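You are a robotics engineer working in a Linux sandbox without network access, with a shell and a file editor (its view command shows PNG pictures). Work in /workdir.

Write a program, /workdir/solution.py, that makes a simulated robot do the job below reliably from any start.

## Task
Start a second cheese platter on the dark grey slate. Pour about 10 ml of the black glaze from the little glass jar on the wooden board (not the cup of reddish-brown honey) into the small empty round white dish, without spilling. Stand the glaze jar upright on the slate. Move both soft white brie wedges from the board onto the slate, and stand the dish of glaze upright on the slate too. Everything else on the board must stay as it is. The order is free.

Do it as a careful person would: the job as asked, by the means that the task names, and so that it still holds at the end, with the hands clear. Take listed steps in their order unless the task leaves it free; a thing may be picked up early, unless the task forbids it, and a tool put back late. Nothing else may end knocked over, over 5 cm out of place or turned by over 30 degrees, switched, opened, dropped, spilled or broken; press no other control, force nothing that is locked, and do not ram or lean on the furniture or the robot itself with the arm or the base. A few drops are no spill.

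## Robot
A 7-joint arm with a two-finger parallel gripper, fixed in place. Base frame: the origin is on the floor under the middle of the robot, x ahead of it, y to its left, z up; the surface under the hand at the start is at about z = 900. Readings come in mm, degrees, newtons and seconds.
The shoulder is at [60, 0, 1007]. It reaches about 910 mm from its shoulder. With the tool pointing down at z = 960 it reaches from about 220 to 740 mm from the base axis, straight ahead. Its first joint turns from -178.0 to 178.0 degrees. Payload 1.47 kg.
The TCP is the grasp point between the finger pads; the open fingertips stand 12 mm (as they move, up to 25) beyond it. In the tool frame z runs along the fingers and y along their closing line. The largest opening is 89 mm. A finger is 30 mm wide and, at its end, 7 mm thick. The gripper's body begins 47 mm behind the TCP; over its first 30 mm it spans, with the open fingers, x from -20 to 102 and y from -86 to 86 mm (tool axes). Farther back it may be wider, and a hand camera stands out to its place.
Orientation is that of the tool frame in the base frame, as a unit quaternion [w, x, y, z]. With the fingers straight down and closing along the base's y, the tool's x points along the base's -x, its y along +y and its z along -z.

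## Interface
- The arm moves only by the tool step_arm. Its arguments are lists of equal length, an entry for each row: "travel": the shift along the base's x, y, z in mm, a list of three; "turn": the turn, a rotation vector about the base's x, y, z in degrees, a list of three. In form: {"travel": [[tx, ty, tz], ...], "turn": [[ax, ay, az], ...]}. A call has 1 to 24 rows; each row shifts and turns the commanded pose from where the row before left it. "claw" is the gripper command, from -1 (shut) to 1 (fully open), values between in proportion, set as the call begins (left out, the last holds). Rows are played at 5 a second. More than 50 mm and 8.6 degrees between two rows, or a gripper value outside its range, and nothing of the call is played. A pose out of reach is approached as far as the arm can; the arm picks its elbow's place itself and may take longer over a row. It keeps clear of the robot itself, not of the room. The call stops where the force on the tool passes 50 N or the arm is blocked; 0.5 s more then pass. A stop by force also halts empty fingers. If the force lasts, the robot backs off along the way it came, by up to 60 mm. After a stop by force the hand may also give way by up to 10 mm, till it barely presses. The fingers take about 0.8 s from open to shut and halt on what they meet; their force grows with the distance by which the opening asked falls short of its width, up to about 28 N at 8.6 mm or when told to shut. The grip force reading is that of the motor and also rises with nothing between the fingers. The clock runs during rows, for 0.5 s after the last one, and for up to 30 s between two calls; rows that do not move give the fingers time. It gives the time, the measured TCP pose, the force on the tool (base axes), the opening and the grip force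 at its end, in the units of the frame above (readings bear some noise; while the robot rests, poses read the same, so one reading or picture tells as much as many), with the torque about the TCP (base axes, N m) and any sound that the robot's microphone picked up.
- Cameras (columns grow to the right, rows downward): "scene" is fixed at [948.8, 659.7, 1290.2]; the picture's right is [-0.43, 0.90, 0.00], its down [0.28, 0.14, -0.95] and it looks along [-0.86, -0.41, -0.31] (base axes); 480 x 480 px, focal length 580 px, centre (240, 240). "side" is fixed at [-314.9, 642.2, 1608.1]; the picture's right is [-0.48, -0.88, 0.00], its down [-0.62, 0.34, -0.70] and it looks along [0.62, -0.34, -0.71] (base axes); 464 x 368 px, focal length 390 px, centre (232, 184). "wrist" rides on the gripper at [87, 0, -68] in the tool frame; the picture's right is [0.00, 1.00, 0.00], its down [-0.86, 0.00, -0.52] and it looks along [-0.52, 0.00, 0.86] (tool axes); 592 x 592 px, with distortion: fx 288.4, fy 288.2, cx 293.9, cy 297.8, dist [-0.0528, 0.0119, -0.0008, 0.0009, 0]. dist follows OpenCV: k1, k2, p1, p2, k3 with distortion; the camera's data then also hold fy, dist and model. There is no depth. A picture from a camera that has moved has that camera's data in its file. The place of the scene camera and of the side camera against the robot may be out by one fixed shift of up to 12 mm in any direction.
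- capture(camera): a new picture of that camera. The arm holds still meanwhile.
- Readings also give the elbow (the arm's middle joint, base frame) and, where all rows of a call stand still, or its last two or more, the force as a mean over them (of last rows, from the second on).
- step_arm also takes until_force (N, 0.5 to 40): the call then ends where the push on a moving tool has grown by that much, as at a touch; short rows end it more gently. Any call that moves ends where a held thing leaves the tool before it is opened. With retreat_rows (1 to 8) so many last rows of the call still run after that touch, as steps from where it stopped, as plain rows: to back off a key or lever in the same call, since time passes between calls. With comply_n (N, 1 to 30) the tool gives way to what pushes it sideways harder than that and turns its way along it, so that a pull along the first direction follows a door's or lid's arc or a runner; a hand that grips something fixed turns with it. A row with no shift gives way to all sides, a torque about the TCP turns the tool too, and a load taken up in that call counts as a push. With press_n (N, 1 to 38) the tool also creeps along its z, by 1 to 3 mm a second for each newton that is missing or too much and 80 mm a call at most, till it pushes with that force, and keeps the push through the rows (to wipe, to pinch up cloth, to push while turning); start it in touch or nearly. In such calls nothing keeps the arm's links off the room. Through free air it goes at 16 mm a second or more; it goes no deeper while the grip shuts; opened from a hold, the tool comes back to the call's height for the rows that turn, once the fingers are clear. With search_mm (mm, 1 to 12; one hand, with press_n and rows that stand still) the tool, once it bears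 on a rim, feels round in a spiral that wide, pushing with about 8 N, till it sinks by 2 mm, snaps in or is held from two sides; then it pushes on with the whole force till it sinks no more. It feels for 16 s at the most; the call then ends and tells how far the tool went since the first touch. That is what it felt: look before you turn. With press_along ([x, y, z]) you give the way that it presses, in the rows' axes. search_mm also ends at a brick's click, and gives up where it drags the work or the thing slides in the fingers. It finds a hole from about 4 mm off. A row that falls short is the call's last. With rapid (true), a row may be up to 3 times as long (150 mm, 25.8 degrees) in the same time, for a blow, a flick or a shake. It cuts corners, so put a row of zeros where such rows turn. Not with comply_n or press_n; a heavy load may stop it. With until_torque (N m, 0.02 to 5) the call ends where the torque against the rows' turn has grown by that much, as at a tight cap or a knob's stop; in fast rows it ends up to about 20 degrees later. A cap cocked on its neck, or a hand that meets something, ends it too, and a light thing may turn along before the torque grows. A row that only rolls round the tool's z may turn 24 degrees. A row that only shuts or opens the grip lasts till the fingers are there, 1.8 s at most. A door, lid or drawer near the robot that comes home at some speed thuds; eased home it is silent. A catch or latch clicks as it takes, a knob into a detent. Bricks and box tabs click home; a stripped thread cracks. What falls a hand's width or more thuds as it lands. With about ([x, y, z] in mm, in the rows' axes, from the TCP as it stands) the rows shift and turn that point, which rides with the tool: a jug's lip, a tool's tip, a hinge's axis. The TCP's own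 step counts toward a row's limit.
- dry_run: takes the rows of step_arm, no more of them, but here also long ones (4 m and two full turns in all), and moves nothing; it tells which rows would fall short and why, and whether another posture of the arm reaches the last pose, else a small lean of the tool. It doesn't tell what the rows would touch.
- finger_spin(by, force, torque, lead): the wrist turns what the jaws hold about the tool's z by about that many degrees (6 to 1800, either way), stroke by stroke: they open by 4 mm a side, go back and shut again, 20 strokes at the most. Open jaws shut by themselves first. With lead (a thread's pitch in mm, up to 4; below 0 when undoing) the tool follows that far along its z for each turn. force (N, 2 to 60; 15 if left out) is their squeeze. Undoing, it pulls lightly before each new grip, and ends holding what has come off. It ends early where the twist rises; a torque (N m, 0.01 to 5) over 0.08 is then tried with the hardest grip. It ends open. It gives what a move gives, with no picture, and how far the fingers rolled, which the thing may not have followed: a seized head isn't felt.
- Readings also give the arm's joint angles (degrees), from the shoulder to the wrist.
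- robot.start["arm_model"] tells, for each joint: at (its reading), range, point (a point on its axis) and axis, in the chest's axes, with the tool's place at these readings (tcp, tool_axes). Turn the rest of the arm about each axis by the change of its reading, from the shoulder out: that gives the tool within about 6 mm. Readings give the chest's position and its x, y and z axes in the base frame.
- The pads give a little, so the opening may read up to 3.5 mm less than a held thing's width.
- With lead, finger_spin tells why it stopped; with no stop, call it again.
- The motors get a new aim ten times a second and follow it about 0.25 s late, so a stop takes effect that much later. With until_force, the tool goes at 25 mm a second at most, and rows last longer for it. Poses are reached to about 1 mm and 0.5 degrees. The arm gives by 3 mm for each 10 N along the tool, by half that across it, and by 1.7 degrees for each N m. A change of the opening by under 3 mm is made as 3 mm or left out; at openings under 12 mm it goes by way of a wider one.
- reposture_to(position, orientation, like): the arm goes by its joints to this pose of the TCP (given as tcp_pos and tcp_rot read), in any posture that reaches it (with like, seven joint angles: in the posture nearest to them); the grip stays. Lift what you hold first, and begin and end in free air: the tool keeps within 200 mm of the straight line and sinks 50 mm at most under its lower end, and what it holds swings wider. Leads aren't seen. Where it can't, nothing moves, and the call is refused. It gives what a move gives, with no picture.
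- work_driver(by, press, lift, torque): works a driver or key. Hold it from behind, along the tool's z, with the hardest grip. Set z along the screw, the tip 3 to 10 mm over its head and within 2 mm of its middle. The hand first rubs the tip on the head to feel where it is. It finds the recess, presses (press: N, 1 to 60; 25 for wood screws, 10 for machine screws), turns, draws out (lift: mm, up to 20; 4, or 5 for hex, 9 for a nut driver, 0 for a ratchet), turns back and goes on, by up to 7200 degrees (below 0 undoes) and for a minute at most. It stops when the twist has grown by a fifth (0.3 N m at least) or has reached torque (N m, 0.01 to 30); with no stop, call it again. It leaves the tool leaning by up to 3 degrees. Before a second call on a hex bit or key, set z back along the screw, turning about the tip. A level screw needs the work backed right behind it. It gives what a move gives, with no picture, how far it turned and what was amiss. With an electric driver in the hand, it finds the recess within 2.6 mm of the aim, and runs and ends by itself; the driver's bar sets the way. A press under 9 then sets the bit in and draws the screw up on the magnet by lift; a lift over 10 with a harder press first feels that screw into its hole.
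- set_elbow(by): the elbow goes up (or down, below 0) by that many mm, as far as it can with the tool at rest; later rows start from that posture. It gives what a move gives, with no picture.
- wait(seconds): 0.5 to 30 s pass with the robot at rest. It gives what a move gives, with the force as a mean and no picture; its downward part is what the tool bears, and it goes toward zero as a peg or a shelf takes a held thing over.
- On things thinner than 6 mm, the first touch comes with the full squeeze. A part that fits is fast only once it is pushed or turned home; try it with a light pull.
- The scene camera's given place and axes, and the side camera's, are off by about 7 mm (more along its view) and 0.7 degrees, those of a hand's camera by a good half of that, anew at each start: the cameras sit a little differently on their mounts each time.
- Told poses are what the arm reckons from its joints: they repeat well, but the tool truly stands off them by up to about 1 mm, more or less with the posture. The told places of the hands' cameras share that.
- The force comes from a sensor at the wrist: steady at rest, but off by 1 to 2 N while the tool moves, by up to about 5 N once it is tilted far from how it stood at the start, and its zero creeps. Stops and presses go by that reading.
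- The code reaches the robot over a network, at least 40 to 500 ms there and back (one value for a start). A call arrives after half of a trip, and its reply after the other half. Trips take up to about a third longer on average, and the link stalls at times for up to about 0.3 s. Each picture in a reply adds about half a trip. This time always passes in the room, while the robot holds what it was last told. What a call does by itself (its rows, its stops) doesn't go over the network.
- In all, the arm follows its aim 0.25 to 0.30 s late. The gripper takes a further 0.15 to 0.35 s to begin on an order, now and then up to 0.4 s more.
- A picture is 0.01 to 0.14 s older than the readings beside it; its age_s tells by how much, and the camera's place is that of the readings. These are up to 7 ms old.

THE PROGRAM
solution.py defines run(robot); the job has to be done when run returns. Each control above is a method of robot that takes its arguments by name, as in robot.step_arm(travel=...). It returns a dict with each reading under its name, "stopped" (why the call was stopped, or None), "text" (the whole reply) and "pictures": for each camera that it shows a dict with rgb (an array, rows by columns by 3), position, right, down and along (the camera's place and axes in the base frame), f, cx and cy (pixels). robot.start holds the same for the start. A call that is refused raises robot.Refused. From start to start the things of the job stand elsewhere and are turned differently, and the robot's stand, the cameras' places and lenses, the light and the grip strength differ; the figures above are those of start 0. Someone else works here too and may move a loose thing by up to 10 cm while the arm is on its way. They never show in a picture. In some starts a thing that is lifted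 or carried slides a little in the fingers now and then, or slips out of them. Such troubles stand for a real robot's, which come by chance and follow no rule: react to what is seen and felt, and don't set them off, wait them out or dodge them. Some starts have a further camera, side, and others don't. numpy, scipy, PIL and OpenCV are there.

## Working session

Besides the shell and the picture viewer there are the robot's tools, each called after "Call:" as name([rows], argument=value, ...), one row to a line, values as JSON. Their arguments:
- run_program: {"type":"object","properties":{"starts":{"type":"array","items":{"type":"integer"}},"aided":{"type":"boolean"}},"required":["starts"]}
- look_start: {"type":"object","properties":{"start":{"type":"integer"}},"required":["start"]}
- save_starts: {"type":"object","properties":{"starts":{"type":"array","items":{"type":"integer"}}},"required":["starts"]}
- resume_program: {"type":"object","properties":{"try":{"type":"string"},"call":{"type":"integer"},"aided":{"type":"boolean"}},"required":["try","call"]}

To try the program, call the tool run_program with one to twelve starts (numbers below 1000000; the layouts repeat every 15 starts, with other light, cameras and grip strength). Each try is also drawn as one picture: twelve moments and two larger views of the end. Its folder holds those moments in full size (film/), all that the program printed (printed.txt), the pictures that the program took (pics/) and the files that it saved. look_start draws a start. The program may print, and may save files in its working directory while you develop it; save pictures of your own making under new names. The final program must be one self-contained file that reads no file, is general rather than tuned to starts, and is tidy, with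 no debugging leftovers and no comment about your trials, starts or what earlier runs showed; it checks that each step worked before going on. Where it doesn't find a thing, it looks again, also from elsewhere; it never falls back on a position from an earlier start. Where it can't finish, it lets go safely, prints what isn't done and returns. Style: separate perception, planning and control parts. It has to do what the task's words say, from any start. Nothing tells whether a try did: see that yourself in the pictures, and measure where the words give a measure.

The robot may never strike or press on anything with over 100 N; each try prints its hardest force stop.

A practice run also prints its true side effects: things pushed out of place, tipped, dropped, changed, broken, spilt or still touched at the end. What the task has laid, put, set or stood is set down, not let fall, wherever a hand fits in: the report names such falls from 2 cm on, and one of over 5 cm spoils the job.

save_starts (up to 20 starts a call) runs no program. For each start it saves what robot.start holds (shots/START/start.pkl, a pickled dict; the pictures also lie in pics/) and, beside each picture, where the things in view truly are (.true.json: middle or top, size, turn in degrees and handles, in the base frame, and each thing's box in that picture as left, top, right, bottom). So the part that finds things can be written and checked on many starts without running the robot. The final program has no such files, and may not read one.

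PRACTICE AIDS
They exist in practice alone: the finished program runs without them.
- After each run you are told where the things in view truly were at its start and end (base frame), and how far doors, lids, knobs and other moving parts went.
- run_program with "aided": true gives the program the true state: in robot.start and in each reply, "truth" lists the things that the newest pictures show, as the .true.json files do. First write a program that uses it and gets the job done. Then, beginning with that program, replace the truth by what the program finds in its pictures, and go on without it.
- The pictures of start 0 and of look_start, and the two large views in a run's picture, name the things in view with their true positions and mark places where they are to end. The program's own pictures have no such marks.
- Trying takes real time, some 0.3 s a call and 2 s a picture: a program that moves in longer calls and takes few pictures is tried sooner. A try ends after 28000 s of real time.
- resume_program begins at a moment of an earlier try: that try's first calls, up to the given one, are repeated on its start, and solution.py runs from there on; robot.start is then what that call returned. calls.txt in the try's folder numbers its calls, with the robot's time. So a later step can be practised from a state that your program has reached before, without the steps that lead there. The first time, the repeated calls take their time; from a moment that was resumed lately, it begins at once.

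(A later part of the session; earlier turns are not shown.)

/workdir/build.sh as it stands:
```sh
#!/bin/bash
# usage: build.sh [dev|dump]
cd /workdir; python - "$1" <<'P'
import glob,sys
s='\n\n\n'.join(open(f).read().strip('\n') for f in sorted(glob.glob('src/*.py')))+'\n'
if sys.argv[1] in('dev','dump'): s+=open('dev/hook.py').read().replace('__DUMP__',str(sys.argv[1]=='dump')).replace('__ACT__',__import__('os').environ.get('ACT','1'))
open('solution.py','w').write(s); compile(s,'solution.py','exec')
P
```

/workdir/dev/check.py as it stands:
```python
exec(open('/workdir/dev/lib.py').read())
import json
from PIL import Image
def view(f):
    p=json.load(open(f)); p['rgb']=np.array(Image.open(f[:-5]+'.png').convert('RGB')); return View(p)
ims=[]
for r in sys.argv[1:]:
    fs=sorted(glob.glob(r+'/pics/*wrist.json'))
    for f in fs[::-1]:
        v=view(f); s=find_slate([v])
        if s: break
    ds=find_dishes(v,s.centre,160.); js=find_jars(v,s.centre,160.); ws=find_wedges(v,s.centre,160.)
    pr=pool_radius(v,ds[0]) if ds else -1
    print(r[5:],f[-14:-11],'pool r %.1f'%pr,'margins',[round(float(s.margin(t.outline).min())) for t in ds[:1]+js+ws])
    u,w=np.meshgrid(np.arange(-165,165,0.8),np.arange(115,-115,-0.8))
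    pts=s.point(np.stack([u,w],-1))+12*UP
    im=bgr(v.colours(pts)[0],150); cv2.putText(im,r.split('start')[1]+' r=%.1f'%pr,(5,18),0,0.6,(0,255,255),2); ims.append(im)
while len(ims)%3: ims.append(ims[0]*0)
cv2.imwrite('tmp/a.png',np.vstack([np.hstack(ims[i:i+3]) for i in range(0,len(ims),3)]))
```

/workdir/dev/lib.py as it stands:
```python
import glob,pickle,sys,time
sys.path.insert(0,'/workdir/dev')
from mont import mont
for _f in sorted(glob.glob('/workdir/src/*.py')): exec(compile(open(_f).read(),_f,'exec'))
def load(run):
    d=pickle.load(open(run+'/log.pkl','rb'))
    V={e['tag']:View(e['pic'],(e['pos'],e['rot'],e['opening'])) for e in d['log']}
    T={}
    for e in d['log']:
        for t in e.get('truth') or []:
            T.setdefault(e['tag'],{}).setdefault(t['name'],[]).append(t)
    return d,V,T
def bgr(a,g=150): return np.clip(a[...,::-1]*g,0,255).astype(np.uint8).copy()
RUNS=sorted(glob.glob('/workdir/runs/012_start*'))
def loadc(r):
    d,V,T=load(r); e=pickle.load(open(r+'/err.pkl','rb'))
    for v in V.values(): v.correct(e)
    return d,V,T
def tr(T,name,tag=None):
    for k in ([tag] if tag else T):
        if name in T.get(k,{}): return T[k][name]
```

```bash
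cd /workdir && cat src/10_camera.py src/12_find.py
```

```text
# ------------------------------------------------------------------ perception: cameras

@dataclass
class Plan:
    """A picture redrawn as a map of one level plane; rows run along x and columns along y."""
    rgb: np.ndarray
    seen: np.ndarray
    corner: np.ndarray
    step: float

    def points(self, rows, columns):
        return self.corner + self.step * np.stack([rows, columns, np.zeros_like(rows)], -1)

    def sample(self, layer, points):
        """The values of `layer`, an array of the map's shape, at these points."""
        cells = (np.asarray(points)[..., :2] - self.corner[:2]) / self.step
        return ndimage.map_coordinates(layer.astype(np.float32), np.moveaxis(cells, -1, 0), order=1)

    @property
    def grid(self):
        return self.points(*np.indices(self.seen.shape))

    @property
    def grey(self):
        return self.rgb.mean(axis=2)

    @property
    def saturation(self):
        return np.ptp(self.rgb, axis=2) / (self.rgb.max(axis=2) + 0.05)


class View:
    """One picture and its camera. Colours are scaled so that the bare counter reads about 1."""

    def __init__(self, picture, hand=None):
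        self.raw = np.ascontiguousarray(picture["rgb"], np.uint8)
        self.matrix = np.array([[picture["f"], 0, picture["cx"]],
                                [0, picture.get("fy", picture["f"]), picture["cy"]], [0, 0, 1]], float)
        self.distortion = np.array(picture.get("dist", np.zeros(5)), float)
        axes = np.column_stack([picture[axis] for axis in ("right", "down", "along")])
        self.told = np.array(picture["position"], float), Rotation.from_matrix(axes).as_matrix()
        self.correct(np.zeros(6))
        self.clear = np.ones(self.raw.shape[:2], np.uint8)
        if hand is not None:
            self._hide_hand(*hand)
        self.rgb = self.raw.astype(np.float32) / self._white()

    def correct(self, error):
        """Apply the camera's mounting error: a shift and a turn in its own axes."""
        pos, rot = self.told
        self.pos, self.rot = pos + rot @ error[:3], rot @ turned(error[3:])

    def _hide_hand(self, pos, rot, opening):
        inner, tip = opening / 2 - 4.0, finger_length(opening) + 4.0
        finger = [(x, y, z) for x in (-19.0, 19.0) for y, z in
                  ((inner, tip), (inner + 18.0, tip), (inner + 28.0, -22.0), (inner, -25.0))]
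        link = [(x, y, z) for x in (-21.0, 21.0) for y, z in
                ((inner, -20.0), (inner + 30.0, -18.0), (85.0, -50.0), (22.0, -47.0))]
        body = [(x, y, z) for y in (-90.0, -45.0, 0.0, 45.0, 90.0) for x, z in ((38.0, -44.0), (25.0, -75.0))]
        for part in (finger, link, body):
            for mirror in (1.0, -1.0):
                pixels = self.pixels(pos + (np.array(part) * [1.0, mirror, 1.0]) @ rot.T)
                cv2.fillConvexPoly(self.clear, cv2.convexHull(pixels.astype(np.int32)), 0)

    def _white(self):
        colours = self.raw[self.clear > 0][::7].astype(np.float32)
        top = colours.max(axis=1)
        plain = colours[np.ptp(colours, axis=1) < 0.22 * top]
        return np.median(plain[plain.mean(axis=1) >= 0.6 * np.percentile(plain.mean(axis=1), 97)], axis=0)

    def pixels(self, points):
        local = (np.asarray(points, float) - self.pos) @ self.rot
        depth = np.maximum(local[..., 2], 1.0)
        x, y = np.clip(local[..., 0] / depth, -2, 2), np.clip(local[..., 1] / depth, -2, 2)
        k1, k2, p1, p2, k3 = self.distortion
        r = x * x + y * y
        gain = 1 + r * (k1 + r * (k2 + r * k3))
        bent = np.stack([x * gain + 2 * p1 * x * y + p2 * (r + 2 * x * x),
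                         y * gain + 2 * p2 * x * y + p1 * (r + 2 * y * y)], -1)
        return bent * self.matrix.diagonal()[:2] + self.matrix[:2, 2]

    def rays(self, pixels):
        """Unit rays through these pixels, in the camera's own axes."""
        flat = cv2.undistortPointsIter(np.asarray(pixels, float).reshape(-1, 1, 2), self.matrix, self.distortion,
                                       None, None, (cv2.TERM_CRITERIA_COUNT, 20, 0.0)).reshape(-1, 2)
        rays = np.column_stack([flat, np.ones(len(flat))])
        return rays / np.linalg.norm(rays, axis=1, keepdims=True)

    def colours(self, points):
        """The colours at a two-dimensional array of points, and which of them are in sight."""
        pixels = self.pixels(points).astype(np.float32)
        return (cv2.remap(self.rgb, pixels, None, cv2.INTER_LINEAR),
                cv2.remap(self.clear, pixels, None, cv2.INTER_NEAREST) > 0)

    def plan(self, centre, half, step):
        """The map of a square about `centre`, at its height."""
        cells = 2 * int(half / step) + 1
        corner = centre - step * (cells // 2) * np.array([1.0, 1.0, 0.0])
        plan = Plan(None, np.empty((cells, cells), bool), corner, step)
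        plan.rgb, plan.seen = self.colours(plan.grid)
        return plan


def meet_rays(a, rays_a, b, rays_b):
    """Where pairs of rays from two views come closest, and by how many pixels they miss."""
    da, db, base = rays_a @ a.rot.T, rays_b @ b.rot.T, b.pos - a.pos
    c = np.sum(da * db, axis=1)
    reach = (da @ base - c * (db @ base)) / (1 - c * c + 1e-9)
    normal = np.cross(da, db)
    gap = normal @ base / (np.linalg.norm(normal, axis=1) + 1e-9)
    return a.pos + da * reach[:, None], gap / np.maximum(reach, 1.0) * a.matrix[0, 0]


def mounting_error(views):
    """The error in the hand camera's mounting that makes these views of one scene agree."""
    sift = cv2.SIFT_create(contrastThreshold=0.015, enable_precise_upscale=True)
    found = [sift.detectAndCompute(cv2.cvtColor(view.raw, cv2.COLOR_RGB2GRAY), view.clear) for view in views]
    marks = [(view, view.rays([spot.pt for spot in spots]), looks)
             for view, (spots, looks) in zip(views, found) if len(spots) > 10]
    pairs = []
    for (a, rays_a, looks_a), (b, rays_b, looks_b) in combinations(marks, 2):
        matches = np.array([(best.queryIdx, best.trainIdx)
                            for best, second in cv2.BFMatcher().knnMatch(looks_a, looks_b, k=2)
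                            if best.distance < 0.75 * second.distance], int).reshape(-1, 2)
        rays_a, rays_b = rays_a[matches[:, 0]], rays_b[matches[:, 1]]
        points, miss = meet_rays(a, rays_a, b, rays_b)
        sound = (np.abs(miss) < 15.0) & (np.abs(points[:, 2] - COUNTER_Z - 25.0) < 55.0)
        if sound.sum() > 8:
            pairs.append((a, rays_a[sound], b, rays_b[sound]))

    def misfit(error):
        for view in views:
            view.correct(error)
        return np.concatenate([meet_rays(*pair)[1] for pair in pairs] + [error[:3] / 4.0, error[3:] / 0.4])

    error = least_squares(misfit, np.zeros(6), loss="cauchy", f_scale=0.7).x
    misfit(error)
    return error
# ------------------------------------------------------------------ perception: things

SPOKES = np.array([toward(angle) for angle in range(0, 360, 5)])


@dataclass(frozen=True)
class Thing:
    """A thing where it stands: the middle of its foot, its outline there, and its height."""
    foot: np.ndarray
    outline: np.ndarray
    height: float

    def covers(self, point):
        polygon = self.outline[:, :2].astype(np.float32)
        return cv2.pointPolygonTest(polygon, (float(point[0]), float(point[1])), False) > 0

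    def shift_to(self, other):
        """How far the outline has moved, at the most."""
        return float(distance.cdist(self.outline[:, :2], other.outline[:, :2]).min(axis=1).max())


def round_thing(middle, ground, radius, height):
    foot = at_height(middle, ground)
    return Thing(foot, foot + radius * SPOKES, height)


def ramp(value, zero, one):
    return np.clip((value - zero) / (one - zero), 0.0, 1.0)


def offsets(half, step):
    """The x and y of the cells of a square kernel."""
    return np.meshgrid(*[step * np.arange(-int(half / step), int(half / step) + 1)] * 2, indexing="ij")


def spread(layer, kernel):
    return cv2.filter2D(layer.astype(np.float32), -1, kernel.astype(np.float32), borderType=cv2.BORDER_CONSTANT)


def mean_in(layer, region):
    return spread(layer, region / region.sum())


def ring(inner, outer, step):
    radius = np.hypot(*offsets(outer, step))
    return (radius >= inner) & (radius <= outer)


def peaks(plan, score, least, spacing):
    """The points of the map at which `score` peaks above `least`, best first."""
    highest = ndimage.maximum_filter(score, size=int(2 * spacing / plan.step) + 1)
    rows, columns = np.nonzero((score == highest) & (score > least))
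    order = np.argsort(-score[rows, columns])
    return plan.points(rows[order], columns[order])


def blend(plans, layers):
    """The mean of each map's layer over the maps that show a cell."""
    total = sum(layer * plan.seen for plan, layer in zip(plans, layers))
    return total / np.maximum(sum(plan.seen * 1.0 for plan in plans), 1.0)


def fit_edge(view, points, normals, levers, span):
    """Seek, along the normals, the edge at which the picture brightens, and explain its offsets
    by the columns of `levers`. Gives their weights and the share of the outline that agrees."""
    ways = np.linspace(-span, span, 33)
    rgb, seen = view.colours(points[:, None] + normals[:, None] * ways[:, None])
    slope = ndimage.gaussian_filter1d(rgb.mean(axis=2), 2.0, axis=1, order=1)
    sharp = seen.all(axis=1) & (slope.max(axis=1) > 0.004)
    if sharp.sum() < 12:
        return np.zeros(levers.shape[1]), 0.0
    found = ways[slope.argmax(axis=1)][sharp]
    fit = least_squares(lambda weights: levers[sharp] @ weights - found, np.zeros(levers.shape[1]),
                        loss="cauchy", f_scale=span / 8)
    return fit.x, float(np.sum(np.abs(fit.fun) < span / 4)) / len(points)


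def fit_circle(view, centre, radius, brighter):
    """Centre a level circle on an edge that is `brighter` outside (1) or inside (-1)."""
    levers = np.column_stack([brighter * SPOKES[:, :2], np.full(len(SPOKES), brighter)])
    for span in (5.0, 3.0):
        (dx, dy, growth), agreement = fit_edge(view, centre + radius * SPOKES, brighter * SPOKES, levers, span)
        centre = centre + [dx, dy, 0.0]
    return centre, agreement * (abs(growth) < 2.0)


def woodenness(plan):
    red, green, blue = np.moveaxis(plan.rgb + 0.02, -1, 0)
    return (green / red > 0.45) & (green / red < 0.85) & (blue / red > 0.25) & (blue <= green + 0.03) & (red < 1.05)


def wood_map(views, centre, half, step):
    plans = [view.plan(centre, half, step) for view in views]
    return plans[0], blend(plans, [woodenness(plan) & (plan.saturation > 0.33) for plan in plans])


def find_board(views):
    """The middle of the wood within the arm's reach, or None."""
    plan, wood = wood_map(views, at_height(SHOULDER, BOARD_Z), 900.0, 10.0)
    return next(iter(peaks(plan, mean_in(wood, ring(0.0, 200.0, 10.0)), 0.05, 300.0)), None)


def outline_board(views, middle):
    """The rectangle round the wood about `middle`."""
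    plan, wood = wood_map(views, middle, 420.0, 3.0)
    parts, _ = ndimage.label(ndimage.binary_closing(ndimage.binary_opening(wood > 0.5, iterations=2), iterations=6))
    cells = np.argwhere(parts == 1 + np.bincount(parts.ravel(), minlength=2)[1:].argmax())
    corners = plan.points(*cv2.boxPoints(cv2.minAreaRect(cells.astype(np.float32))).T)
    return Thing(at_height(middle, COUNTER_Z), corners, BOARD_Z - COUNTER_Z)


@dataclass(frozen=True)
class Slate:
    centre: np.ndarray
    yaw: float

    @property
    def axes(self):
        return np.array([toward(self.yaw), toward(self.yaw + 90.0)])

    def point(self, local):
        return self.centre + np.asarray(local) @ self.axes

    @property
    def corners(self):
        return self.point(SLATE_HALF * [(1, 1), (1, -1), (-1, -1), (-1, 1)])

    def local(self, points):
        return (points - self.centre) @ self.axes.T

    def margin(self, points):
        """How far inside the slate's edge these points lie."""
        return np.min(SLATE_HALF - np.abs(self.local(points)), axis=-1)


def find_slate(views):
    """The dark grey rectangle of the slate's size, or None."""
    step = 5.0
    plans = [view.plan(at_height(SHOULDER, SLATE_Z), 800.0, step) for view in views]
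    slaty = blend(plans, [2 * ramp(plan.grey, 0.13, 0.2) * ramp(plan.grey, 0.8, 0.65)
                          * ramp(plan.rgb[..., 2] - plan.rgb[..., 0], -0.02, 0.01) - 1 for plan in plans])
    x, y = offsets(220.0, step)
    best = 0.0, None
    for yaw in np.arange(0.0, 180.0, 4.0):
        margin = np.minimum(SLATE_HALF[0] - np.abs(x * cos(yaw) + y * sin(yaw)),
                            SLATE_HALF[1] - np.abs(y * cos(yaw) - x * sin(yaw)))
        inside, around = margin > 0, (margin < 0) & (margin > -25.0)
        score = spread(slaty, inside / inside.sum() - around / around.sum())
        if score.max() > best[0]:
            best = score.max(), Slate(plans[0].points(*np.unravel_index(score.argmax(), score.shape)), yaw)
    if best[0] < 0.9:
        return None
    slate, agreement = max((fit_slate(view, best[1]) for view in views), key=lambda fit: fit[1])
    return slate if agreement > 0.45 else None


def fit_slate(view, slate):
    """Lay the slate's outline on the edges of a picture, which may show it a little too large or small."""
    along = np.linspace(-0.9, 0.9, 19)
    sides = [(sign * np.eye(2)[axis], share * np.eye(2)[1 - axis])
             for axis, sign, share in product((0, 1), (1, -1), along)]
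    growth = 0.0
    for span in (16.0, 8.0):
        points = slate.point([(out + sideways) * (SLATE_HALF + growth) for out, sideways in sides])
        normals = np.array([out for out, _ in sides]) @ slate.axes
        swings = np.radians(np.cross(points - slate.centre, normals)[:, 2])
        levers = np.column_stack([normals[:, :2], swings, np.ones(len(sides))])
        (dx, dy, turn, more), agreement = fit_edge(view, points, normals, levers, span)
        slate, growth = Slate(slate.centre + [dx, dy, 0.0], slate.yaw + turn), growth + more
    return slate, agreement * (abs(growth) < 8.0)


def edge_field(plan):
    """The map's edges as complex numbers of about unit size, the same for either side being brighter."""
    along_x, along_y = np.gradient(ndimage.gaussian_filter(plan.grey, 0.7))
    edge = (along_x + 1j * along_y) ** 2
    return edge * ndimage.binary_erosion(plan.seen, iterations=3) / (np.abs(edge) + (0.006 * plan.step) ** 2)


def roundness(plan, radius):
    """How well the map's edges run along a circle of this radius about each cell."""
    edge = edge_field(plan)
    x, y = offsets(radius + 2.5, plan.step)
    band = np.abs(np.hypot(x, y) - radius) <= 2.5
    kernel = band * np.exp(2j * np.arctan2(y, x)) / band.sum()
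    return spread(edge.real, kernel.real) + spread(edge.imag, kernel.imag)


def find_dishes(view, near, within):
    """Round white dishes with no food in them that stand at the height of `near`, best first."""
    plan = view.plan(near + DISH_HEIGHT * UP, within + 50.0, 2.0 if within > 150.0 else 1.0)
    white = ramp(plan.grey, 0.3, 0.45) * ramp(plan.saturation, 0.22, 0.14) * plan.seen
    wall = ring(33.0, 40.0, plan.step)
    food = mean_in((plan.saturation > 0.35) & plan.seen, ring(0.0, 36.0, plan.step))
    score = roundness(plan, DISH_RADIUS - 0.5) * (mean_in(white, wall) > 0.8 * mean_in(plan.seen, wall)) * (food < 0.15)
    fits = [fit_circle(view, guess, DISH_RADIUS, -1) for guess in peaks(plan, score, 0.25, 40.0)]
    return [round_thing(rim, near[2], DISH_RADIUS, DISH_HEIGHT) for rim, agreement in fits
            if agreement > 0.4 and apart(rim, near) < within]


def follow_dish(view, dish):
    """The dish measured anew, even where the jar hides half of it; None where it has gone."""
    rim, agreement = fit_circle(view, dish.foot + DISH_HEIGHT * UP, DISH_RADIUS, -1)
    in_place = agreement > 0.3 and apart(rim, dish.foot) < 6.0
    return round_thing(rim, dish.foot[2], DISH_RADIUS, DISH_HEIGHT) if in_place else None


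def pool_radius(view, dish):
    """The radius of the pool of glaze in the dish, by its outer edge since glare may cover half of it."""
    middle, radii = dish.foot + POOL_LEVEL * UP, np.arange(0.0, 37.0, 0.25)
    points = middle + SPOKES[:, None] * radii[:, None]
    at_rim = points + (view.pos - points) * (DISH_HEIGHT - POOL_LEVEL) / (view.pos[2] - middle[2])
    inside = np.linalg.norm((at_rim - middle)[..., :2], axis=2) < DISH_RADIUS - 3.0
    grey = view.colours(points)[0].mean(axis=2)
    grey /= np.percentile(grey[inside & (radii > 28.0)], 90)
    dark = inside & (grey < 0.36)
    area = np.sum(dark * radii * (radii < 21.0)) * 0.25 * 2 * np.pi / len(SPOKES)
    outermost = np.max(dark * radii, axis=1, keepdims=True)
    slope = ndimage.gaussian_filter1d(np.log(grey + 0.1), 2.5, axis=1, order=1)
    slope *= inside & (np.abs(radii - outermost) < 2.0)
    edged = (slope.max(axis=1) > 0.03) & dark.any(axis=1)
    if area < 400.0 or edged.sum() < 20:
        return float(np.sqrt(area / np.pi))
    edges = SPOKES[edged, :2] * radii[slope.argmax(axis=1)[edged], None]
    fit = least_squares(lambda circle: np.linalg.norm(edges - circle[:2], axis=1) - circle[2],
                        [0.0, 0.0, np.median(np.hypot(*edges.T))], loss="cauchy", f_scale=0.8)
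    return float(fit.x[2])


def find_jars(view, near, within):
    """The glass jar with black contents, if it stands at the height of `near`, as a list."""
    plan = view.plan(near + GLAZE_LEVEL * UP, within + 30.0, 1.0)
    disc, glass = ring(0.0, 11.0, plan.step), ring(14.0, 17.5, plan.step)
    redness = plan.rgb[..., 0] - plan.rgb[..., 2]
    black = mean_in(ramp(plan.grey, 0.5, 0.35) * ramp(redness, 0.07, 0.03) * plan.seen, disc)
    colourless = mean_in(ramp(np.ptp(plan.rgb, axis=2), 0.17, 0.1) * plan.seen, glass)
    contrast = 1 - mean_in(np.minimum(plan.grey, 0.5), disc) / (mean_in(plan.grey, glass) + 0.01)
    around = mean_in(plan.grey, ring(24.0, 30.0, plan.step))
    score = (ramp(black, 0.5, 0.85) * colourless * ramp(contrast, 0.05, 0.35) * ramp(around, 0.18, 0.26)
             * roundness(plan, JAR_BORE_RADIUS))
    best, jars = 0.27, []
    for guess in peaks(plan, score, 0.35, 20.0):
        middle, agreement = fit_circle(view, guess, JAR_BORE_RADIUS, 1)
        likeness = agreement * plan.sample(score, [guess])[0]
        if likeness > best and apart(middle, near) < within:
            best, jars = likeness, [round_thing(middle, near[2], JAR_RADIUS, JAR_HEIGHT)]
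    return jars


def jar_slide(jar, gripped, later):
    """The shift of the upright jar in the fingers, from the picture that was taken as it was gripped
    to a later one. It is found by matching the lip, and given as if the jar still stood in its place."""
    later = copy(later)
    later.pos, later.rot = gripped.pos, gripped.rot
    lip, half, leeway, step = jar.foot + JAR_HEIGHT * UP, JAR_LIP_RADIUS + 2.0, 10.0, 0.5

    def shades(plan):
        return np.log(np.clip(plan.grey, 0.1, 0.5)).astype(np.float32)

    pattern, mask = shades(gripped.plan(lip, half, step)), ring(11.0, half, step).astype(np.float32)
    drops = np.arange(-4.0, 37.0)
    match = np.nan_to_num([cv2.matchTemplate(shades(later.plan(lip - drop * UP, half + leeway, step)), pattern,
                                             cv2.TM_CCOEFF_NORMED, mask=mask) for drop in drops], posinf=0.0)
    drop, row, column = np.unravel_index(match.argmax(), match.shape)
    return np.array([row * step - leeway, column * step - leeway, -drops[drop]])


@dataclass(frozen=True)
class Wedge(Thing):
    """Its `corners` are those of the triangle round it, the tip first."""
    corners: np.ndarray


def wedge_from(points, ground):
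    """The wedge that these points of a top face make, or None where the shape is another."""
    hull = cv2.convexHull(points[:, :2].astype(np.float32))
    area, corners = cv2.minEnclosingTriangle(hull)
    corners = np.array([at_height(corner, ground) for corner in corners[:, 0]])
    facing = np.linalg.norm(np.roll(corners, 1, axis=0) - np.roll(corners, 2, axis=0), axis=1)
    back, short_side, long_side = np.sort(facing)
    if not (cv2.contourArea(hull) > 0.85 * area and 25.0 < back < 55.0 < short_side and long_side < 100.0):
        return None
    rim = np.array([at_height(point, ground) for point in hull[:, 0]])
    outline = np.vstack([np.linspace(a, b, int(apart(a, b)) + 1, endpoint=False)
                         for a, b in zip(rim, np.roll(rim, -1, axis=0))])
    return Wedge(at_height(points.mean(axis=0), ground), outline, WEDGE_HEIGHT, corners[np.argsort(facing)])


def find_wedges(view, near, within):
    """Wedges with a white top that lie at the height of `near`, nearest first."""
    plan = view.plan(near + WEDGE_HEIGHT * UP, within + 50.0, 1.0 if within > 150.0 else 0.5)
    red, _, blue = np.moveaxis(ndimage.gaussian_filter(plan.rgb, (0.7, 0.7, 0)), -1, 0)
    whole, grid = ndimage.binary_erosion(plan.seen, iterations=3), plan.grid
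    wedges = []
    for level in (0.85, 1.0, 1.1, 1.2, 0.7):
        white = ndimage.binary_closing((blue > level) & (blue > 0.93 * red) & plan.seen, iterations=2)
        cores, count = ndimage.label(ndimage.distance_transform_edt(white, plan.step) > 3.5)
        for core in 1 + np.nonzero(np.abs(np.bincount(cores.ravel())[1:] * plan.step ** 2 - 900.0) < 550.0)[0]:
            top = white & (ndimage.distance_transform_edt(cores != core, plan.step) < 5.5)
            wedge = wedge_from(grid[top], near[2]) if whole[top].all() else None
            if wedge and all(apart(wedge.foot, other.foot) > 15.0 for other in wedges):
                wedges.append(wedge)
    wedges.sort(key=lambda wedge: apart(wedge.foot, near))
    return [wedge for wedge in wedges if apart(wedge.foot, near) < within]


# ------------------------------------------------------------------ perception: surroundings

def distance_from(plan, points):
    """For each cell of the map, its distance from the hull of these points; 0 inside."""
    outside = np.ones(plan.seen.shape, np.uint8)
    cells = np.round((points[:, 1::-1] - plan.corner[1::-1]) / plan.step).astype(np.int32)
    cv2.fillConvexPoly(outside, cv2.convexHull(cells), 0)
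    return ndimage.distance_transform_edt(outside, plan.step) if not outside.all() else np.full(outside.shape, np.inf)


def bare_counter(plan):
    return (plan.saturation < 0.22) & (plan.grey > 0.45)


def bare_board(plan):
    """Wood of the board's own hue, which nuts and yellow cheese are not."""
    wood = woodenness(plan) & plan.seen
    if not wood.any():
        return wood
    red, green, blue = np.moveaxis(ndimage.gaussian_filter(plan.rgb, (1 / plan.step, 1 / plan.step, 0)), -1, 0)
    hue = (green - blue) / (np.abs(red - blue) + 0.02)
    return wood & (np.abs(hue - np.median(hue[wood])) < 0.15) & (plan.grey > 0.4 * np.median(plan.grey[wood]))


def ground_at(point, board, slate):
    return SLATE_Z if slate.margin(point) > 0 else BOARD_Z if board.covers(point) else COUNTER_Z


def room_around(view, thing):
    """A function that tells how far points lie from the thing's neighbours, seen from above it."""
    plan = view.plan(thing.foot + 10.0 * UP, 110.0, 1.0)
    if thing.foot[2] == BOARD_Z:
        free = bare_board(plan)
    else:
        free = bare_counter(plan) if thing.foot[2] == COUNTER_Z else plan.grey < 0.7
    taken = ndimage.binary_opening(plan.seen & ~free & (distance_from(plan, thing.outline) > 5.0), iterations=2)
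    taken[0, 0] = True
    room = ndimage.distance_transform_edt(~taken) - ndimage.distance_transform_edt(taken)
    return lambda points: plan.sample(room, points)


def terrain(views, board, slate, placed, lifted):
    """A function that gives the height of what lies under points between the lifted thing and the
    slate. Later views count over earlier ones; ground that is not seen to be bare counts as high."""
    middle, half, step = (lifted.foot + slate.centre) / 2, apart(lifted.foot, slate.centre) / 2 + 300.0, 2.5
    plans = [[view.plan(at_height(middle, z), half, step) for z in (COUNTER_Z, BOARD_Z)] for view in views]
    plan = plans[0][0]
    from_board, from_slate = distance_from(plan, board.outline), distance_from(plan, slate.corners)
    mid_board = ndimage.distance_transform_edt(from_board == 0.0, step) > 12.0
    edges = (from_board < 18.0) & ~mid_board | (from_slate < 14.0)
    taken = np.ones(plan.seen.shape, bool)
    for view, (low, high) in zip(views, plans):
        steep = np.linalg.norm((plan.grid - view.pos)[..., :2], axis=2) < 1.2 * (view.pos[2] - COUNTER_Z)
        bare = np.where(mid_board, bare_board(high), bare_counter(low)) | edges
        taken = np.where(low.seen & high.seen & steep, ~bare, taken)
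    taken &= distance_from(plan, lifted.outline) > 3.0 + 0.2 * lifted.height
    off_counter = distance_from(plan, np.vstack([board.outline, slate.corners, lifted.outline])) > 40.0
    height = np.select([ndimage.binary_opening(taken, iterations=2) | off_counter, from_board < 8.0, from_slate < 4.0],
                       [FOOD_TOP_Z, BOARD_Z, SLATE_Z], COUNTER_Z)
    for thing in placed:
        height[distance_from(plan, thing.outline) < 2.0] = thing.foot[2] + thing.height
    height = ndimage.maximum_filter(height, size=3)
    return lambda points: FOOD_TOP_Z + plan.sample(height - FOOD_TOP_Z, points)
```

```bash
cd /workdir && ./build.sh && cp -r src tmp/src_v7 && cp solution.py tmp/solution_v7.py && awk 'length>120' solution.py | wc -l && python -m pyflakes solution.py 2>&1 | head; grep -n "truth\|open(\|print(" solution.py; wc -l solution.py
```

```text
0
python3.13: No module named pyflakes
1426:                print(f"Trying again: {trouble}.")
1440:        print(f"Stopped: {trouble}.")
1443:    print(f"Not done: {'; '.join(undone)}." if undone else "The platter is started.")
1443 solution.py
```

Call:
run_program(starts=[117,118,119,120,121,122,123,124,125,126,127,128])

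```text
start 117: the program ran to its end; ended at 462 s after 242 calls; force stops 0; side effects: none; picture: runs/035_start117/film.png
truly, at the start (base frame, mm): small glaze jar middle [441.0, 579.0, 935.0], turned -45.0 degrees; dip dish middle [128.0, 605.0, 915.0], turned -104.0 degrees; slate top [317.0, 317.0, 909.0], turned -23.0 degrees; brie wedge middle [521.0, 514.0, 926.0]; brie wedge middle [509.0, 560.0, 926.0]; slate middle [317.0, 317.0, 904.0], turned -23.0 degrees; emmental wedge middle [391.0, 630.0, 924.0], turned -45.0 degrees
truly, at the end (base frame, mm): small glaze jar middle [250.0, 394.0, 928.0], turned -57.0 degrees; dip dish middle [395.0, 315.0, 924.0], turned -147.0 degrees; slate top [317.0, 317.0, 909.0], turned -23.0 degrees; brie wedge middle [255.0, 326.0, 919.0]; brie wedge middle [298.0, 276.0, 919.0]; slate middle [317.0, 317.0, 904.0], turned -23.0 degrees; cheese crumb middle [546.0, 418.0, 918.0], turned -45.0 degrees; cranberry cheese block middle [582.0, 437.0, 933.0], turned -47.0 degrees; cranberry cheese block middle [605.0, 419.0, 922.0], turned -45.0 degrees; almond middle [586.0, 504.0, 951.0], turned -92.0 degrees; emmental wedge middle [391.0, 630.0, 924.0], turned -45.0 degrees; cashew middle [599.0, 504.0, 959.0], turned 46.0 degrees; almond middle [606.0, 487.0, 951.0], turned 159.0 degrees; almond middle [592.0, 521.0, 959.0], turned 50.0 degrees; cashew middle [601.0, 536.0, 964.0], turned 79.0 degrees
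Trying again: the dish is no longer where it was.
The platter is started.

start 118: the program ran to its end; ended at 551 s after 249 calls; force stops 0; side effects: none; picture: runs/035_start118/film.png
truly, at the start (base frame, mm): small glaze jar middle [671.0, 47.0, 935.0], turned -90.0 degrees; dip dish middle [534.0, 53.0, 915.0], turned 116.0 degrees; slate top [370.0, -254.0, 909.0], turned -65.0 degrees; brie wedge middle [682.0, -56.0, 926.0]; brie wedge middle [706.0, -15.0, 926.0]; slate middle [370.0, -254.0, 904.0], turned -65.0 degrees; hob power key middle [515.0, -531.0, 906.0], slid to -0.0 (shut 0.0, open 2.0); cranberry cheese block middle [671.0, -153.0, 933.0], turned -92.0 degrees; cranberry cheese block middle [674.0, -182.0, 922.0], turned -90.0 degrees; hob minus key middle [515.0, -571.0, 906.0], slid to -0.0 (shut 0.0, open 2.0); almond middle [723.0, -135.0, 951.0], turned 114.0 degrees; peanut middle [735.0, -146.0, 952.0], turned -78.0 degrees; hob plus key middle [514.0, -611.0, 906.0], slid to -0.0 (shut 0.0, open 2.0); peanut middle [736.0, -135.0, 956.0], turned 11.0 degrees; cashew middle [730.0, -117.0, 959.0], turned 1.0 degrees; almond middle [721.0, -108.0, 951.0], turned -137.0 degrees
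truly, at the end (base frame, mm): small glaze jar middle [385.0, -180.0, 928.0], turned -94.0 degrees; dip dish middle [430.0, -307.0, 924.0], turned 65.0 degrees; slate top [370.0, -254.0, 909.0], turned -65.0 degrees; brie wedge middle [336.0, -284.0, 919.0]; brie wedge middle [299.0, -171.0, 919.0]; slate middle [370.0, -254.0, 904.0], turned -65.0 degrees; cheese crumb middle [632.0, -141.0, 918.0], turned -90.0 degrees; cranberry cheese block middle [671.0, -153.0, 933.0], turned -92.0 degrees; cranberry cheese block middle [674.0, -182.0, 922.0], turned -90.0 degrees; almond middle [723.0, -135.0, 951.0], turned 114.0 degrees; almond middle [721.0, -108.0, 951.0], turned -137.0 degrees; cashew middle [730.0, -117.0, 959.0], turned 1.0 degrees; peanut middle [735.0, -146.0, 952.0], turned -78.0 degrees; peanut middle [736.0, -135.0, 956.0], turned 11.0 degrees; almond middle [736.0, -126.0, 957.0], turned -3.0 degrees
truly, parts that move: hob power key slides from 0 (shut) to 2 (open) mm: -0 at the start, -0 to -0 on the way, -0 at the end; hob minus key slides from 0 (shut) to 2 (open) mm: -0 at the start, -0 to -0 on the way, -0 at the end; hob plus key slides from 0 (shut) to 2 (open) mm: -0 at the start, -0 to -0 on the way, -0 at the end
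The platter is started.

start 119: the program ran to its end; ended at 460 s after 237 calls; force stops 0; side effects: none; picture: runs/035_start119/film.png
truly, at the start (base frame, mm): small glaze jar middle [406.0, 543.0, 935.0], turned -45.0 degrees; dip dish middle [192.0, 655.0, 915.0], turned -8.0 degrees; slate top [336.0, 193.0, 909.0], turned 132.0 degrees; brie wedge middle [486.0, 479.0, 926.0]; brie wedge middle [474.0, 525.0, 926.0]; slate middle [336.0, 193.0, 904.0], turned 132.0 degrees; cheese crumb middle [511.0, 383.0, 918.0], turned -45.0 degrees; cranberry cheese block middle [547.0, 402.0, 933.0], turned -47.0 degrees
truly, at the end (base frame, mm): small glaze jar middle [308.0, 292.0, 928.0], turned -54.0 degrees; dip dish middle [410.0, 154.0, 924.0], turned -59.0 degrees; slate top [336.0, 193.0, 909.0], turned 132.0 degrees; brie wedge middle [245.0, 228.0, 919.0]; brie wedge middle [313.0, 150.0, 919.0]; slate middle [336.0, 193.0, 904.0], turned 132.0 degrees; cheese crumb middle [511.0, 383.0, 918.0], turned -45.0 degrees; cranberry cheese block middle [547.0, 402.0, 933.0], turned -47.0 degrees; cranberry cheese block middle [570.0, 383.0, 922.0], turned -45.0 degrees; cashew middle [563.0, 469.0, 959.0], turned 46.0 degrees; almond middle [559.0, 467.0, 950.0], turned -107.0 degrees; almond middle [557.0, 486.0, 959.0], turned 50.0 degrees; almond middle [574.0, 467.0, 957.0], turned 42.0 degrees; peanut middle [580.0, 461.0, 956.0], turned 56.0 degrees
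truly, parts that move: hob power key slides from 0 (shut) to 2 (open) mm: -0 at the start, -0 to -0 on the way, -0 at the end
The platter is started.

start 120: the program ran to its end; ended at 487 s after 234 calls; force stops 0; side effects: none; picture: runs/035_start120/film.png
truly, at the start (base frame, mm): small glaze jar middle [371.0, 579.0, 935.0], turned -45.0 degrees; dip dish middle [37.0, 535.0, 915.0], turned -28.0 degrees; slate top [316.0, 207.0, 909.0], turned 144.0 degrees; brie wedge middle [451.0, 514.0, 926.0]; brie wedge middle [439.0, 560.0, 926.0]; slate middle [316.0, 207.0, 904.0], turned 144.0 degrees; cranberry cheese block middle [512.0, 437.0, 933.0], turned -47.0 degrees; cashew middle [528.0, 504.0, 959.0], turned 46.0 degrees; almond middle [522.0, 521.0, 959.0], turned 50.0 degrees; almond middle [523.0, 502.0, 950.0], turned -107.0 degrees; peanut middle [517.0, 518.0, 952.0], turned -96.0 degrees; almond middle [536.0, 486.0, 951.0], turned 159.0 degrees; cranberry cheese block middle [535.0, 419.0, 922.0], turned -45.0 degrees; peanut middle [533.0, 516.0, 962.0], turned 41.0 degrees; almond middle [539.0, 502.0, 957.0], turned 42.0 degrees; almond middle [530.0, 517.0, 954.0], turned 21.0 degrees
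truly, at the end (base frame, mm): small glaze jar middle [270.0, 298.0, 928.0], turned -32.0 degrees; dip dish middle [396.0, 190.0, 924.0], turned -85.0 degrees; slate top [316.0, 207.0, 909.0], turned 144.0 degrees; brie wedge middle [276.0, 181.0, 919.0]; brie wedge middle [339.0, 266.0, 919.0]; slate middle [316.0, 207.0, 904.0], turned 144.0 degrees; cheese crumb middle [475.0, 418.0, 918.0], turned -45.0 degrees; cranberry cheese block middle [512.0, 437.0, 933.0], turned -47.0 degrees; cranberry cheese block middle [535.0, 419.0, 922.0], turned -45.0 degrees; almond middle [536.0, 486.0, 951.0], turned 159.0 degrees
truly, parts that move: hob power key slides from 0 (shut) to 2 (open) mm: -0 at the start, -0 to -0 on the way, -0 at the end; hob minus key slides from 0 (shut) to 2 (open) mm: -0 at the start, -0 to -0 on the way, -0 at the end
The platter is started.

start 121: the program ran to its end; ended at 433 s after 215 calls; force stops 0; side effects: none; picture: runs/035_start121/film.png
truly, at the start (base frame, mm): small glaze jar middle [442.0, 579.0, 935.0], turned -45.0 degrees; dip dish middle [-10.0, 508.0, 915.0], turned 45.0 degrees; slate top [378.0, 360.0, 909.0], turned 140.0 degrees; brie wedge middle [521.0, 514.0, 926.0]; brie wedge middle [510.0, 560.0, 926.0]; slate middle [378.0, 360.0, 904.0], turned 140.0 degrees
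truly, at the end (base frame, mm): small glaze jar middle [339.0, 452.0, 928.0], turned -59.0 degrees; dip dish middle [454.0, 334.0, 924.0], turned -10.0 degrees; slate top [378.0, 360.0, 909.0], turned 140.0 degrees; brie wedge middle [270.0, 393.0, 919.0]; brie wedge middle [339.0, 335.0, 919.0]; slate middle [378.0, 360.0, 904.0], turned 140.0 degrees; cheese crumb middle [546.0, 418.0, 918.0], turned -45.0 degrees; cranberry cheese block middle [583.0, 437.0, 933.0], turned -47.0 degrees; cranberry cheese block middle [606.0, 419.0, 922.0], turned -45.0 degrees; almond middle [592.0, 521.0, 959.0], turned 50.0 degrees; emmental wedge middle [391.0, 630.0, 924.0], turned -45.0 degrees; cashew middle [601.0, 536.0, 964.0], turned 79.0 degrees; nut bowl middle [614.0, 510.0, 938.0], turned -45.0 degrees; pecan middle [536.0, 598.0, 920.0], turned -116.0 degrees; emmental wedge middle [415.0, 657.0, 935.0], turned -44.0 degrees; cheese board middle [551.0, 588.0, 908.0], turned -45.0 degrees
The platter is started.

start 122: the program ran to its end; ended at 576 s after 274 calls; force stops 0; side effects: none; picture: runs/035_start122/film.png
truly, at the start (base frame, mm): small glaze jar middle [371.0, 579.0, 935.0], turned -45.0 degrees; dip dish middle [31.0, 658.0, 915.0], turned -131.0 degrees; slate top [303.0, 272.0, 909.0], turned 61.0 degrees; brie wedge middle [451.0, 514.0, 926.0]; brie wedge middle [439.0, 560.0, 926.0]; slate middle [303.0, 272.0, 904.0], turned 61.0 degrees
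truly, at the end (base frame, mm): small glaze jar middle [315.0, 150.0, 928.0], turned 164.0 degrees; dip dish middle [364.0, 324.0, 924.0], turned -178.0 degrees; slate top [303.0, 272.0, 909.0], turned 61.0 degrees; brie wedge middle [266.0, 327.0, 919.0]; brie wedge middle [348.0, 230.0, 919.0]; slate middle [303.0, 272.0, 904.0], turned 61.0 degrees; cranberry cheese block middle [512.0, 428.0, 933.0], turned -11.0 degrees; cranberry cheese block middle [537.0, 418.0, 922.0], turned -43.0 degrees; almond middle [536.0, 487.0, 951.0], turned 159.0 degrees; almond middle [523.0, 502.0, 950.0], turned -107.0 degrees; cashew middle [528.0, 504.0, 959.0], turned 46.0 degrees; peanut middle [552.0, 488.0, 952.0], turned -33.0 degrees; peanut middle [544.0, 496.0, 956.0], turned 56.0 degrees; almond middle [539.0, 503.0, 957.0], turned 42.0 degrees; almond middle [522.0, 521.0, 959.0], turned 50.0 degrees; peanut middle [555.0, 497.0, 953.0], turned -3.0 degrees
truly, parts that move: hob power key slides from 0 (shut) to 2 (open) mm: -0 at the start, -0 to -0 on the way, -0 at the end; hob minus key slides from 0 (shut) to 2 (open) mm: -0 at the start, -0 to -0 on the way, -0 at the end
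Trying again: the arm stopped in row 16: the force on the tool changed by as much as was asked; the commanded pose now lies on the row's line, as far along as the tool got.
The platter is started.

start 123: the program ran to its end; ended at 440 s after 237 calls; force stops 0; side effects: none; picture: runs/035_start123/film.png
truly, at the start (base frame, mm): small glaze jar middle [622.0, 97.0, 935.0], turned -90.0 degrees; dip dish middle [458.0, 305.0, 915.0], turned -179.0 degrees; slate top [353.0, 9.0, 909.0], turned -76.0 degrees; brie wedge middle [632.0, -6.0, 926.0]; brie wedge middle [657.0, 36.0, 926.0]; slate middle [353.0, 9.0, 904.0], turned -76.0 degrees; emmental wedge middle [622.0, 168.0, 924.0], turned -90.0 degrees; emmental wedge middle [659.0, 171.0, 935.0], turned -89.0 degrees
truly, at the end (base frame, mm): small glaze jar middle [374.0, 106.0, 928.0], turned -55.0 degrees; dip dish middle [403.0, -56.0, 924.0], turned 137.0 degrees; slate top [353.0, 9.0, 909.0], turned -76.0 degrees; brie wedge middle [407.0, 36.0, 919.0]; brie wedge middle [349.0, 25.0, 919.0]; slate middle [353.0, 9.0, 904.0], turned -76.0 degrees; emmental wedge middle [622.0, 168.0, 924.0], turned -90.0 degrees; emmental wedge middle [659.0, 171.0, 935.0], turned -89.0 degrees; cranberry cheese block middle [621.0, -103.0, 933.0], turned -92.0 degrees; cranberry cheese block middle [624.0, -132.0, 922.0], turned -90.0 degrees; almond middle [672.0, -67.0, 943.0], turned -109.0 degrees; almond middle [675.0, -65.0, 950.0], turned -152.0 degrees; cashew middle [680.0, -67.0, 959.0], turned 1.0 degrees; almond middle [687.0, -51.0, 959.0], turned 5.0 degrees; almond middle [673.0, -85.0, 951.0], turned 114.0 degrees; pecan middle [702.0, 44.0, 920.0], turned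 -161.0 degrees
The platter is started.

start 124: the program ran to its end; ended at 609 s after 265 calls; force stops 0; side effects: none; picture: runs/035_start124/film.png
truly, at the start (base frame, mm): small glaze jar middle [406.0, 543.0, 935.0], turned -45.0 degrees; dip dish middle [3.0, 462.0, 915.0], turned -60.0 degrees; slate top [419.0, 164.0, 909.0], turned 170.0 degrees; brie wedge middle [486.0, 479.0, 926.0]; brie wedge middle [474.0, 525.0, 926.0]; slate middle [419.0, 164.0, 904.0], turned 170.0 degrees; cranberry cheese block middle [547.0, 402.0, 933.0], turned -47.0 degrees; cashew middle [563.0, 469.0, 959.0], turned 46.0 degrees; cranberry cheese block middle [570.0, 383.0, 922.0], turned -45.0 degrees; almond middle [557.0, 486.0, 959.0], turned 50.0 degrees; almond middle [559.0, 467.0, 950.0], turned -107.0 degrees; almond middle [571.0, 451.0, 951.0], turned 159.0 degrees; almond middle [574.0, 467.0, 957.0], turned 42.0 degrees; almond middle [565.0, 482.0, 954.0], turned 21.0 degrees; peanut middle [580.0, 461.0, 956.0], turned 56.0 degrees; emmental wedge middle [356.0, 595.0, 924.0], turned -45.0 degrees
truly, at the end (base frame, mm): small glaze jar middle [353.0, 221.0, 928.0], turned -105.0 degrees; dip dish middle [496.0, 181.0, 924.0], turned -135.0 degrees; slate top [419.0, 164.0, 909.0], turned 170.0 degrees; brie wedge middle [441.0, 114.0, 919.0]; brie wedge middle [309.0, 152.0, 919.0]; slate middle [419.0, 164.0, 904.0], turned 170.0 degrees; cheese crumb middle [511.0, 383.0, 918.0], turned -45.0 degrees; cranberry cheese block middle [547.0, 402.0, 933.0], turned -47.0 degrees; cranberry cheese block middle [570.0, 383.0, 922.0], turned -45.0 degrees; almond middle [571.0, 451.0, 951.0], turned 159.0 degrees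; hob power key middle [704.0, 24.0, 906.0], slid to -0.0 (shut 0.0, open 2.0); cashew middle [563.0, 469.0, 959.0], turned 46.0 degrees; almond middle [557.0, 486.0, 959.0], turned 50.0 degrees; flatbread wedge middle [636.0, 413.0, 922.0]; almond middle [580.0, 479.0, 956.0], turned 12.0 degrees; nut bowl middle [578.0, 475.0, 938.0], turned -45.0 degrees
truly, parts that move: hob power key slides from 0 (shut) to 2 (open) mm: -0 at the start, -0 to -0 on the way, -0 at the end; hob minus key slides from 0 (shut) to 2 (open) mm: -0 at the start, -0 to -0 on the way, -0 at the end; hob plus key slides from 0 (shut) to 2 (open) mm: -0 at the start, -0 to -0 on the way, -0 at the end
Trying again: the jar has slid in the fingers.
The platter is started.

start 125: the program ran to its end; ended at 459 s after 236 calls; force stops 0; side effects: none; picture: runs/035_start125/film.png
truly, at the start (base frame, mm): small glaze jar middle [406.0, 543.0, 935.0], turned -45.0 degrees; dip dish middle [35.0, 605.0, 915.0], turned 45.0 degrees; slate top [412.0, 200.0, 909.0], turned 141.0 degrees; brie wedge middle [486.0, 478.0, 926.0]; brie wedge middle [474.0, 525.0, 926.0]; slate middle [412.0, 200.0, 904.0], turned 141.0 degrees; emmental wedge middle [356.0, 595.0, 924.0], turned -45.0 degrees
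truly, at the end (base frame, mm): small glaze jar middle [406.0, 263.0, 928.0], turned -85.0 degrees; dip dish middle [487.0, 178.0, 924.0], turned -29.0 degrees; slate top [412.0, 200.0, 909.0], turned 141.0 degrees; brie wedge middle [330.0, 265.0, 919.0]; brie wedge middle [383.0, 184.0, 919.0]; slate middle [412.0, 200.0, 904.0], turned 141.0 degrees; cheese crumb middle [511.0, 383.0, 918.0], turned -45.0 degrees; cranberry cheese block middle [547.0, 402.0, 933.0], turned -47.0 degrees; cranberry cheese block middle [570.0, 383.0, 922.0], turned -45.0 degrees; almond middle [571.0, 451.0, 951.0], turned 159.0 degrees; cashew middle [564.0, 469.0, 959.0], turned 46.0 degrees; peanut middle [587.0, 452.0, 952.0], turned -33.0 degrees; peanut middle [580.0, 460.0, 956.0], turned 56.0 degrees; almond middle [574.0, 467.0, 957.0], turned 42.0 degrees; almond middle [557.0, 485.0, 959.0], turned 50.0 degrees; peanut middle [599.0, 458.0, 949.0], turned 45.0 degrees
truly, parts that move: hob power key slides from 0 (shut) to 2 (open) mm: -0 at the start, -0 to -0 on the way, -0 at the end
The platter is started.

start 126: the program ran to its end; ended at 447 s after 229 calls; force stops 0; side effects: none; picture: runs/035_start126/film.png
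truly, at the start (base frame, mm): small glaze jar middle [406.0, 543.0, 935.0], turned -45.0 degrees; dip dish middle [160.0, 562.0, 915.0], turned -60.0 degrees; slate top [267.0, 297.0, 909.0], turned -45.0 degrees; brie wedge middle [486.0, 479.0, 926.0]; brie wedge middle [474.0, 525.0, 926.0]; slate middle [267.0, 297.0, 904.0], turned -45.0 degrees; cheese crumb middle [511.0, 383.0, 918.0], turned -45.0 degrees; cranberry cheese block middle [547.0, 402.0, 933.0], turned -47.0 degrees; cranberry cheese block middle [570.0, 383.0, 922.0], turned -45.0 degrees; hob power key middle [704.0, 24.0, 906.0], slid to -0.0 (shut 0.0, open 2.0)
truly, at the end (base frame, mm): small glaze jar middle [363.0, 264.0, 928.0], turned -61.0 degrees; dip dish middle [236.0, 369.0, 924.0], turned -81.0 degrees; slate top [267.0, 297.0, 909.0], turned -45.0 degrees; brie wedge middle [309.0, 212.0, 919.0]; brie wedge middle [236.0, 265.0, 919.0]; slate middle [267.0, 297.0, 904.0], turned -45.0 degrees; cheese crumb middle [511.0, 383.0, 918.0], turned -45.0 degrees; cranberry cheese block middle [547.0, 402.0, 933.0], turned -47.0 degrees; emmental wedge middle [356.0, 595.0, 924.0], turned -45.0 degrees; cranberry cheese block middle [570.0, 383.0, 922.0], turned -45.0 degrees; almond middle [559.0, 467.0, 950.0], turned -107.0 degrees; cashew middle [563.0, 469.0, 959.0], turned 46.0 degrees; almond middle [571.0, 451.0, 951.0], turned 159.0 degrees; almond middle [557.0, 486.0, 959.0], turned 50.0 degrees; almond middle [574.0, 467.0, 957.0], turned 42.0 degrees; almond middle [565.0, 482.0, 954.0], turned 21.0 degrees
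truly, parts that move: hob power key slides from 0 (shut) to 2 (open) mm: -0 at the start, -0 to -0 on the way, -0 at the end; hob minus key slides from 0 (shut) to 2 (open) mm: -0 at the start, -0 to -0 on the way, -0 at the end
The platter is started.

start 127: the program ran to its end; ended at 506 s after 239 calls; force stops 0; side effects: none; picture: runs/035_start127/film.png
truly, at the start (base frame, mm): small glaze jar middle [442.0, 579.0, 935.0], turned -45.0 degrees; dip dish middle [30.0, 511.0, 915.0], turned -151.0 degrees; slate top [247.0, 392.0, 909.0], turned 56.0 degrees; brie wedge middle [521.0, 514.0, 926.0]; brie wedge middle [510.0, 560.0, 926.0]; slate middle [247.0, 392.0, 904.0], turned 56.0 degrees
truly, at the end (base frame, mm): small glaze jar middle [293.0, 379.0, 928.0], turned -62.0 degrees; dip dish middle [265.0, 469.0, 924.0], turned -169.0 degrees; slate top [247.0, 392.0, 909.0], turned 56.0 degrees; brie wedge middle [175.0, 369.0, 919.0]; brie wedge middle [228.0, 313.0, 919.0]; slate middle [247.0, 392.0, 904.0], turned 56.0 degrees; cheese crumb middle [546.0, 418.0, 918.0], turned -45.0 degrees; emmental wedge middle [391.0, 630.0, 924.0], turned -45.0 degrees; cranberry cheese block middle [583.0, 437.0, 933.0], turned -47.0 degrees; emmental wedge middle [415.0, 657.0, 935.0], turned -44.0 degrees; almond middle [586.0, 504.0, 951.0], turned -92.0 degrees; cranberry cheese block middle [606.0, 419.0, 922.0], turned -45.0 degrees; cashew middle [599.0, 504.0, 959.0], turned 46.0 degrees; almond middle [592.0, 521.0, 959.0], turned 50.0 degrees
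Trying again: the dish is no longer where it was.
The platter is started.

start 128: the program ran to its end; ended at 595 s after 281 calls; force stops 0; side effects: none; picture: runs/035_start128/film.png
truly, at the start (base frame, mm): small glaze jar middle [622.0, 97.0, 935.0], turned -90.0 degrees; dip dish middle [413.0, 371.0, 915.0], turned -1.0 degrees; slate top [371.0, -59.0, 909.0], turned 91.0 degrees; brie wedge middle [632.0, -6.0, 926.0]; brie wedge middle [657.0, 36.0, 926.0]; slate middle [371.0, -59.0, 904.0], turned 91.0 degrees
truly, at the end (base frame, mm): small glaze jar middle [414.0, 31.0, 928.0], turned -71.0 degrees; dip dish middle [401.0, -132.0, 924.0], turned -72.0 degrees; slate top [371.0, -59.0, 909.0], turned 91.0 degrees; brie wedge middle [340.0, 0.0, 919.0]; brie wedge middle [431.0, -43.0, 919.0]; slate middle [371.0, -59.0, 904.0], turned 91.0 degrees; cheese crumb middle [582.0, -91.0, 918.0], turned -90.0 degrees; cranberry cheese block middle [621.0, -103.0, 933.0], turned -92.0 degrees; cranberry cheese block middle [624.0, -132.0, 922.0], turned -90.0 degrees; cashew middle [680.0, -67.0, 959.0], turned 1.0 degrees; emmental wedge middle [622.0, 168.0, 924.0], turned -90.0 degrees; almond middle [687.0, -51.0, 959.0], turned 5.0 degrees; almond middle [687.0, -76.0, 957.0], turned -3.0 degrees; peanut middle [692.0, -62.0, 962.0], turned -4.0 degrees; cashew middle [704.0, -46.0, 964.0], turned 34.0 degrees; nut bowl middle [695.0, -73.0, 938.0], turned -90.0 degrees
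truly, parts that move: left peninsula cupboard door turns from 0 (shut) to 108 (open) degrees: 0 at the start, 0 to 0 on the way, 0 at the end
Trying again: the arm stopped in row 4: the held thing left the tool; the commanded pose is now the measured one.
The platter is started.
```

```bash
cd /workdir && python dev/check.py runs/035_start{117,118,119,120,121,122,123,124,125,126,127,128}; ls runs/035_start122; cut -c1-160 runs/035_start122/calls.txt | sed -n '1,5p'; wc -l runs/035_start122/calls.txt
```

```text
035_start117 282 pool r 27.2 margins [29, 32, 58]
035_start118 292 pool r 27.4 margins [26, 34, 36, 26]
035_start119 276 pool r 26.7 margins [30, 39, 41, 37]
035_start120 275 pool r 26.9 margins [24, 34, 40, 19]
035_start121 255 pool r 26.9 margins [29, 38, 28, 30]
035_start122 314 pool r 28.2 margins [28, 24, 25]
035_start123 275 pool r -1.0 margins [35, 75, 28]
035_start124 309 pool r 27.3 margins [27, 35, 33, 29]
035_start125 276 pool r 27.5 margins [28, 36, 38, 27]
035_start126 269 pool r 26.9 margins [31, 36, 36, 38]
035_start127 282 pool r 27.2 margins [27, 35, 36, 42]
035_start128 324 pool r -1.0 margins [36, 53]
calls.txt
film
film.png
pics
printed.txt
solution.py
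1 3.7 s reposture_to
2 4.1 s capture
3 6.9 s reposture_to
4 7.3 s capture
5 9.2 s reposture_to
271 runs/035_start122/calls.txt
```

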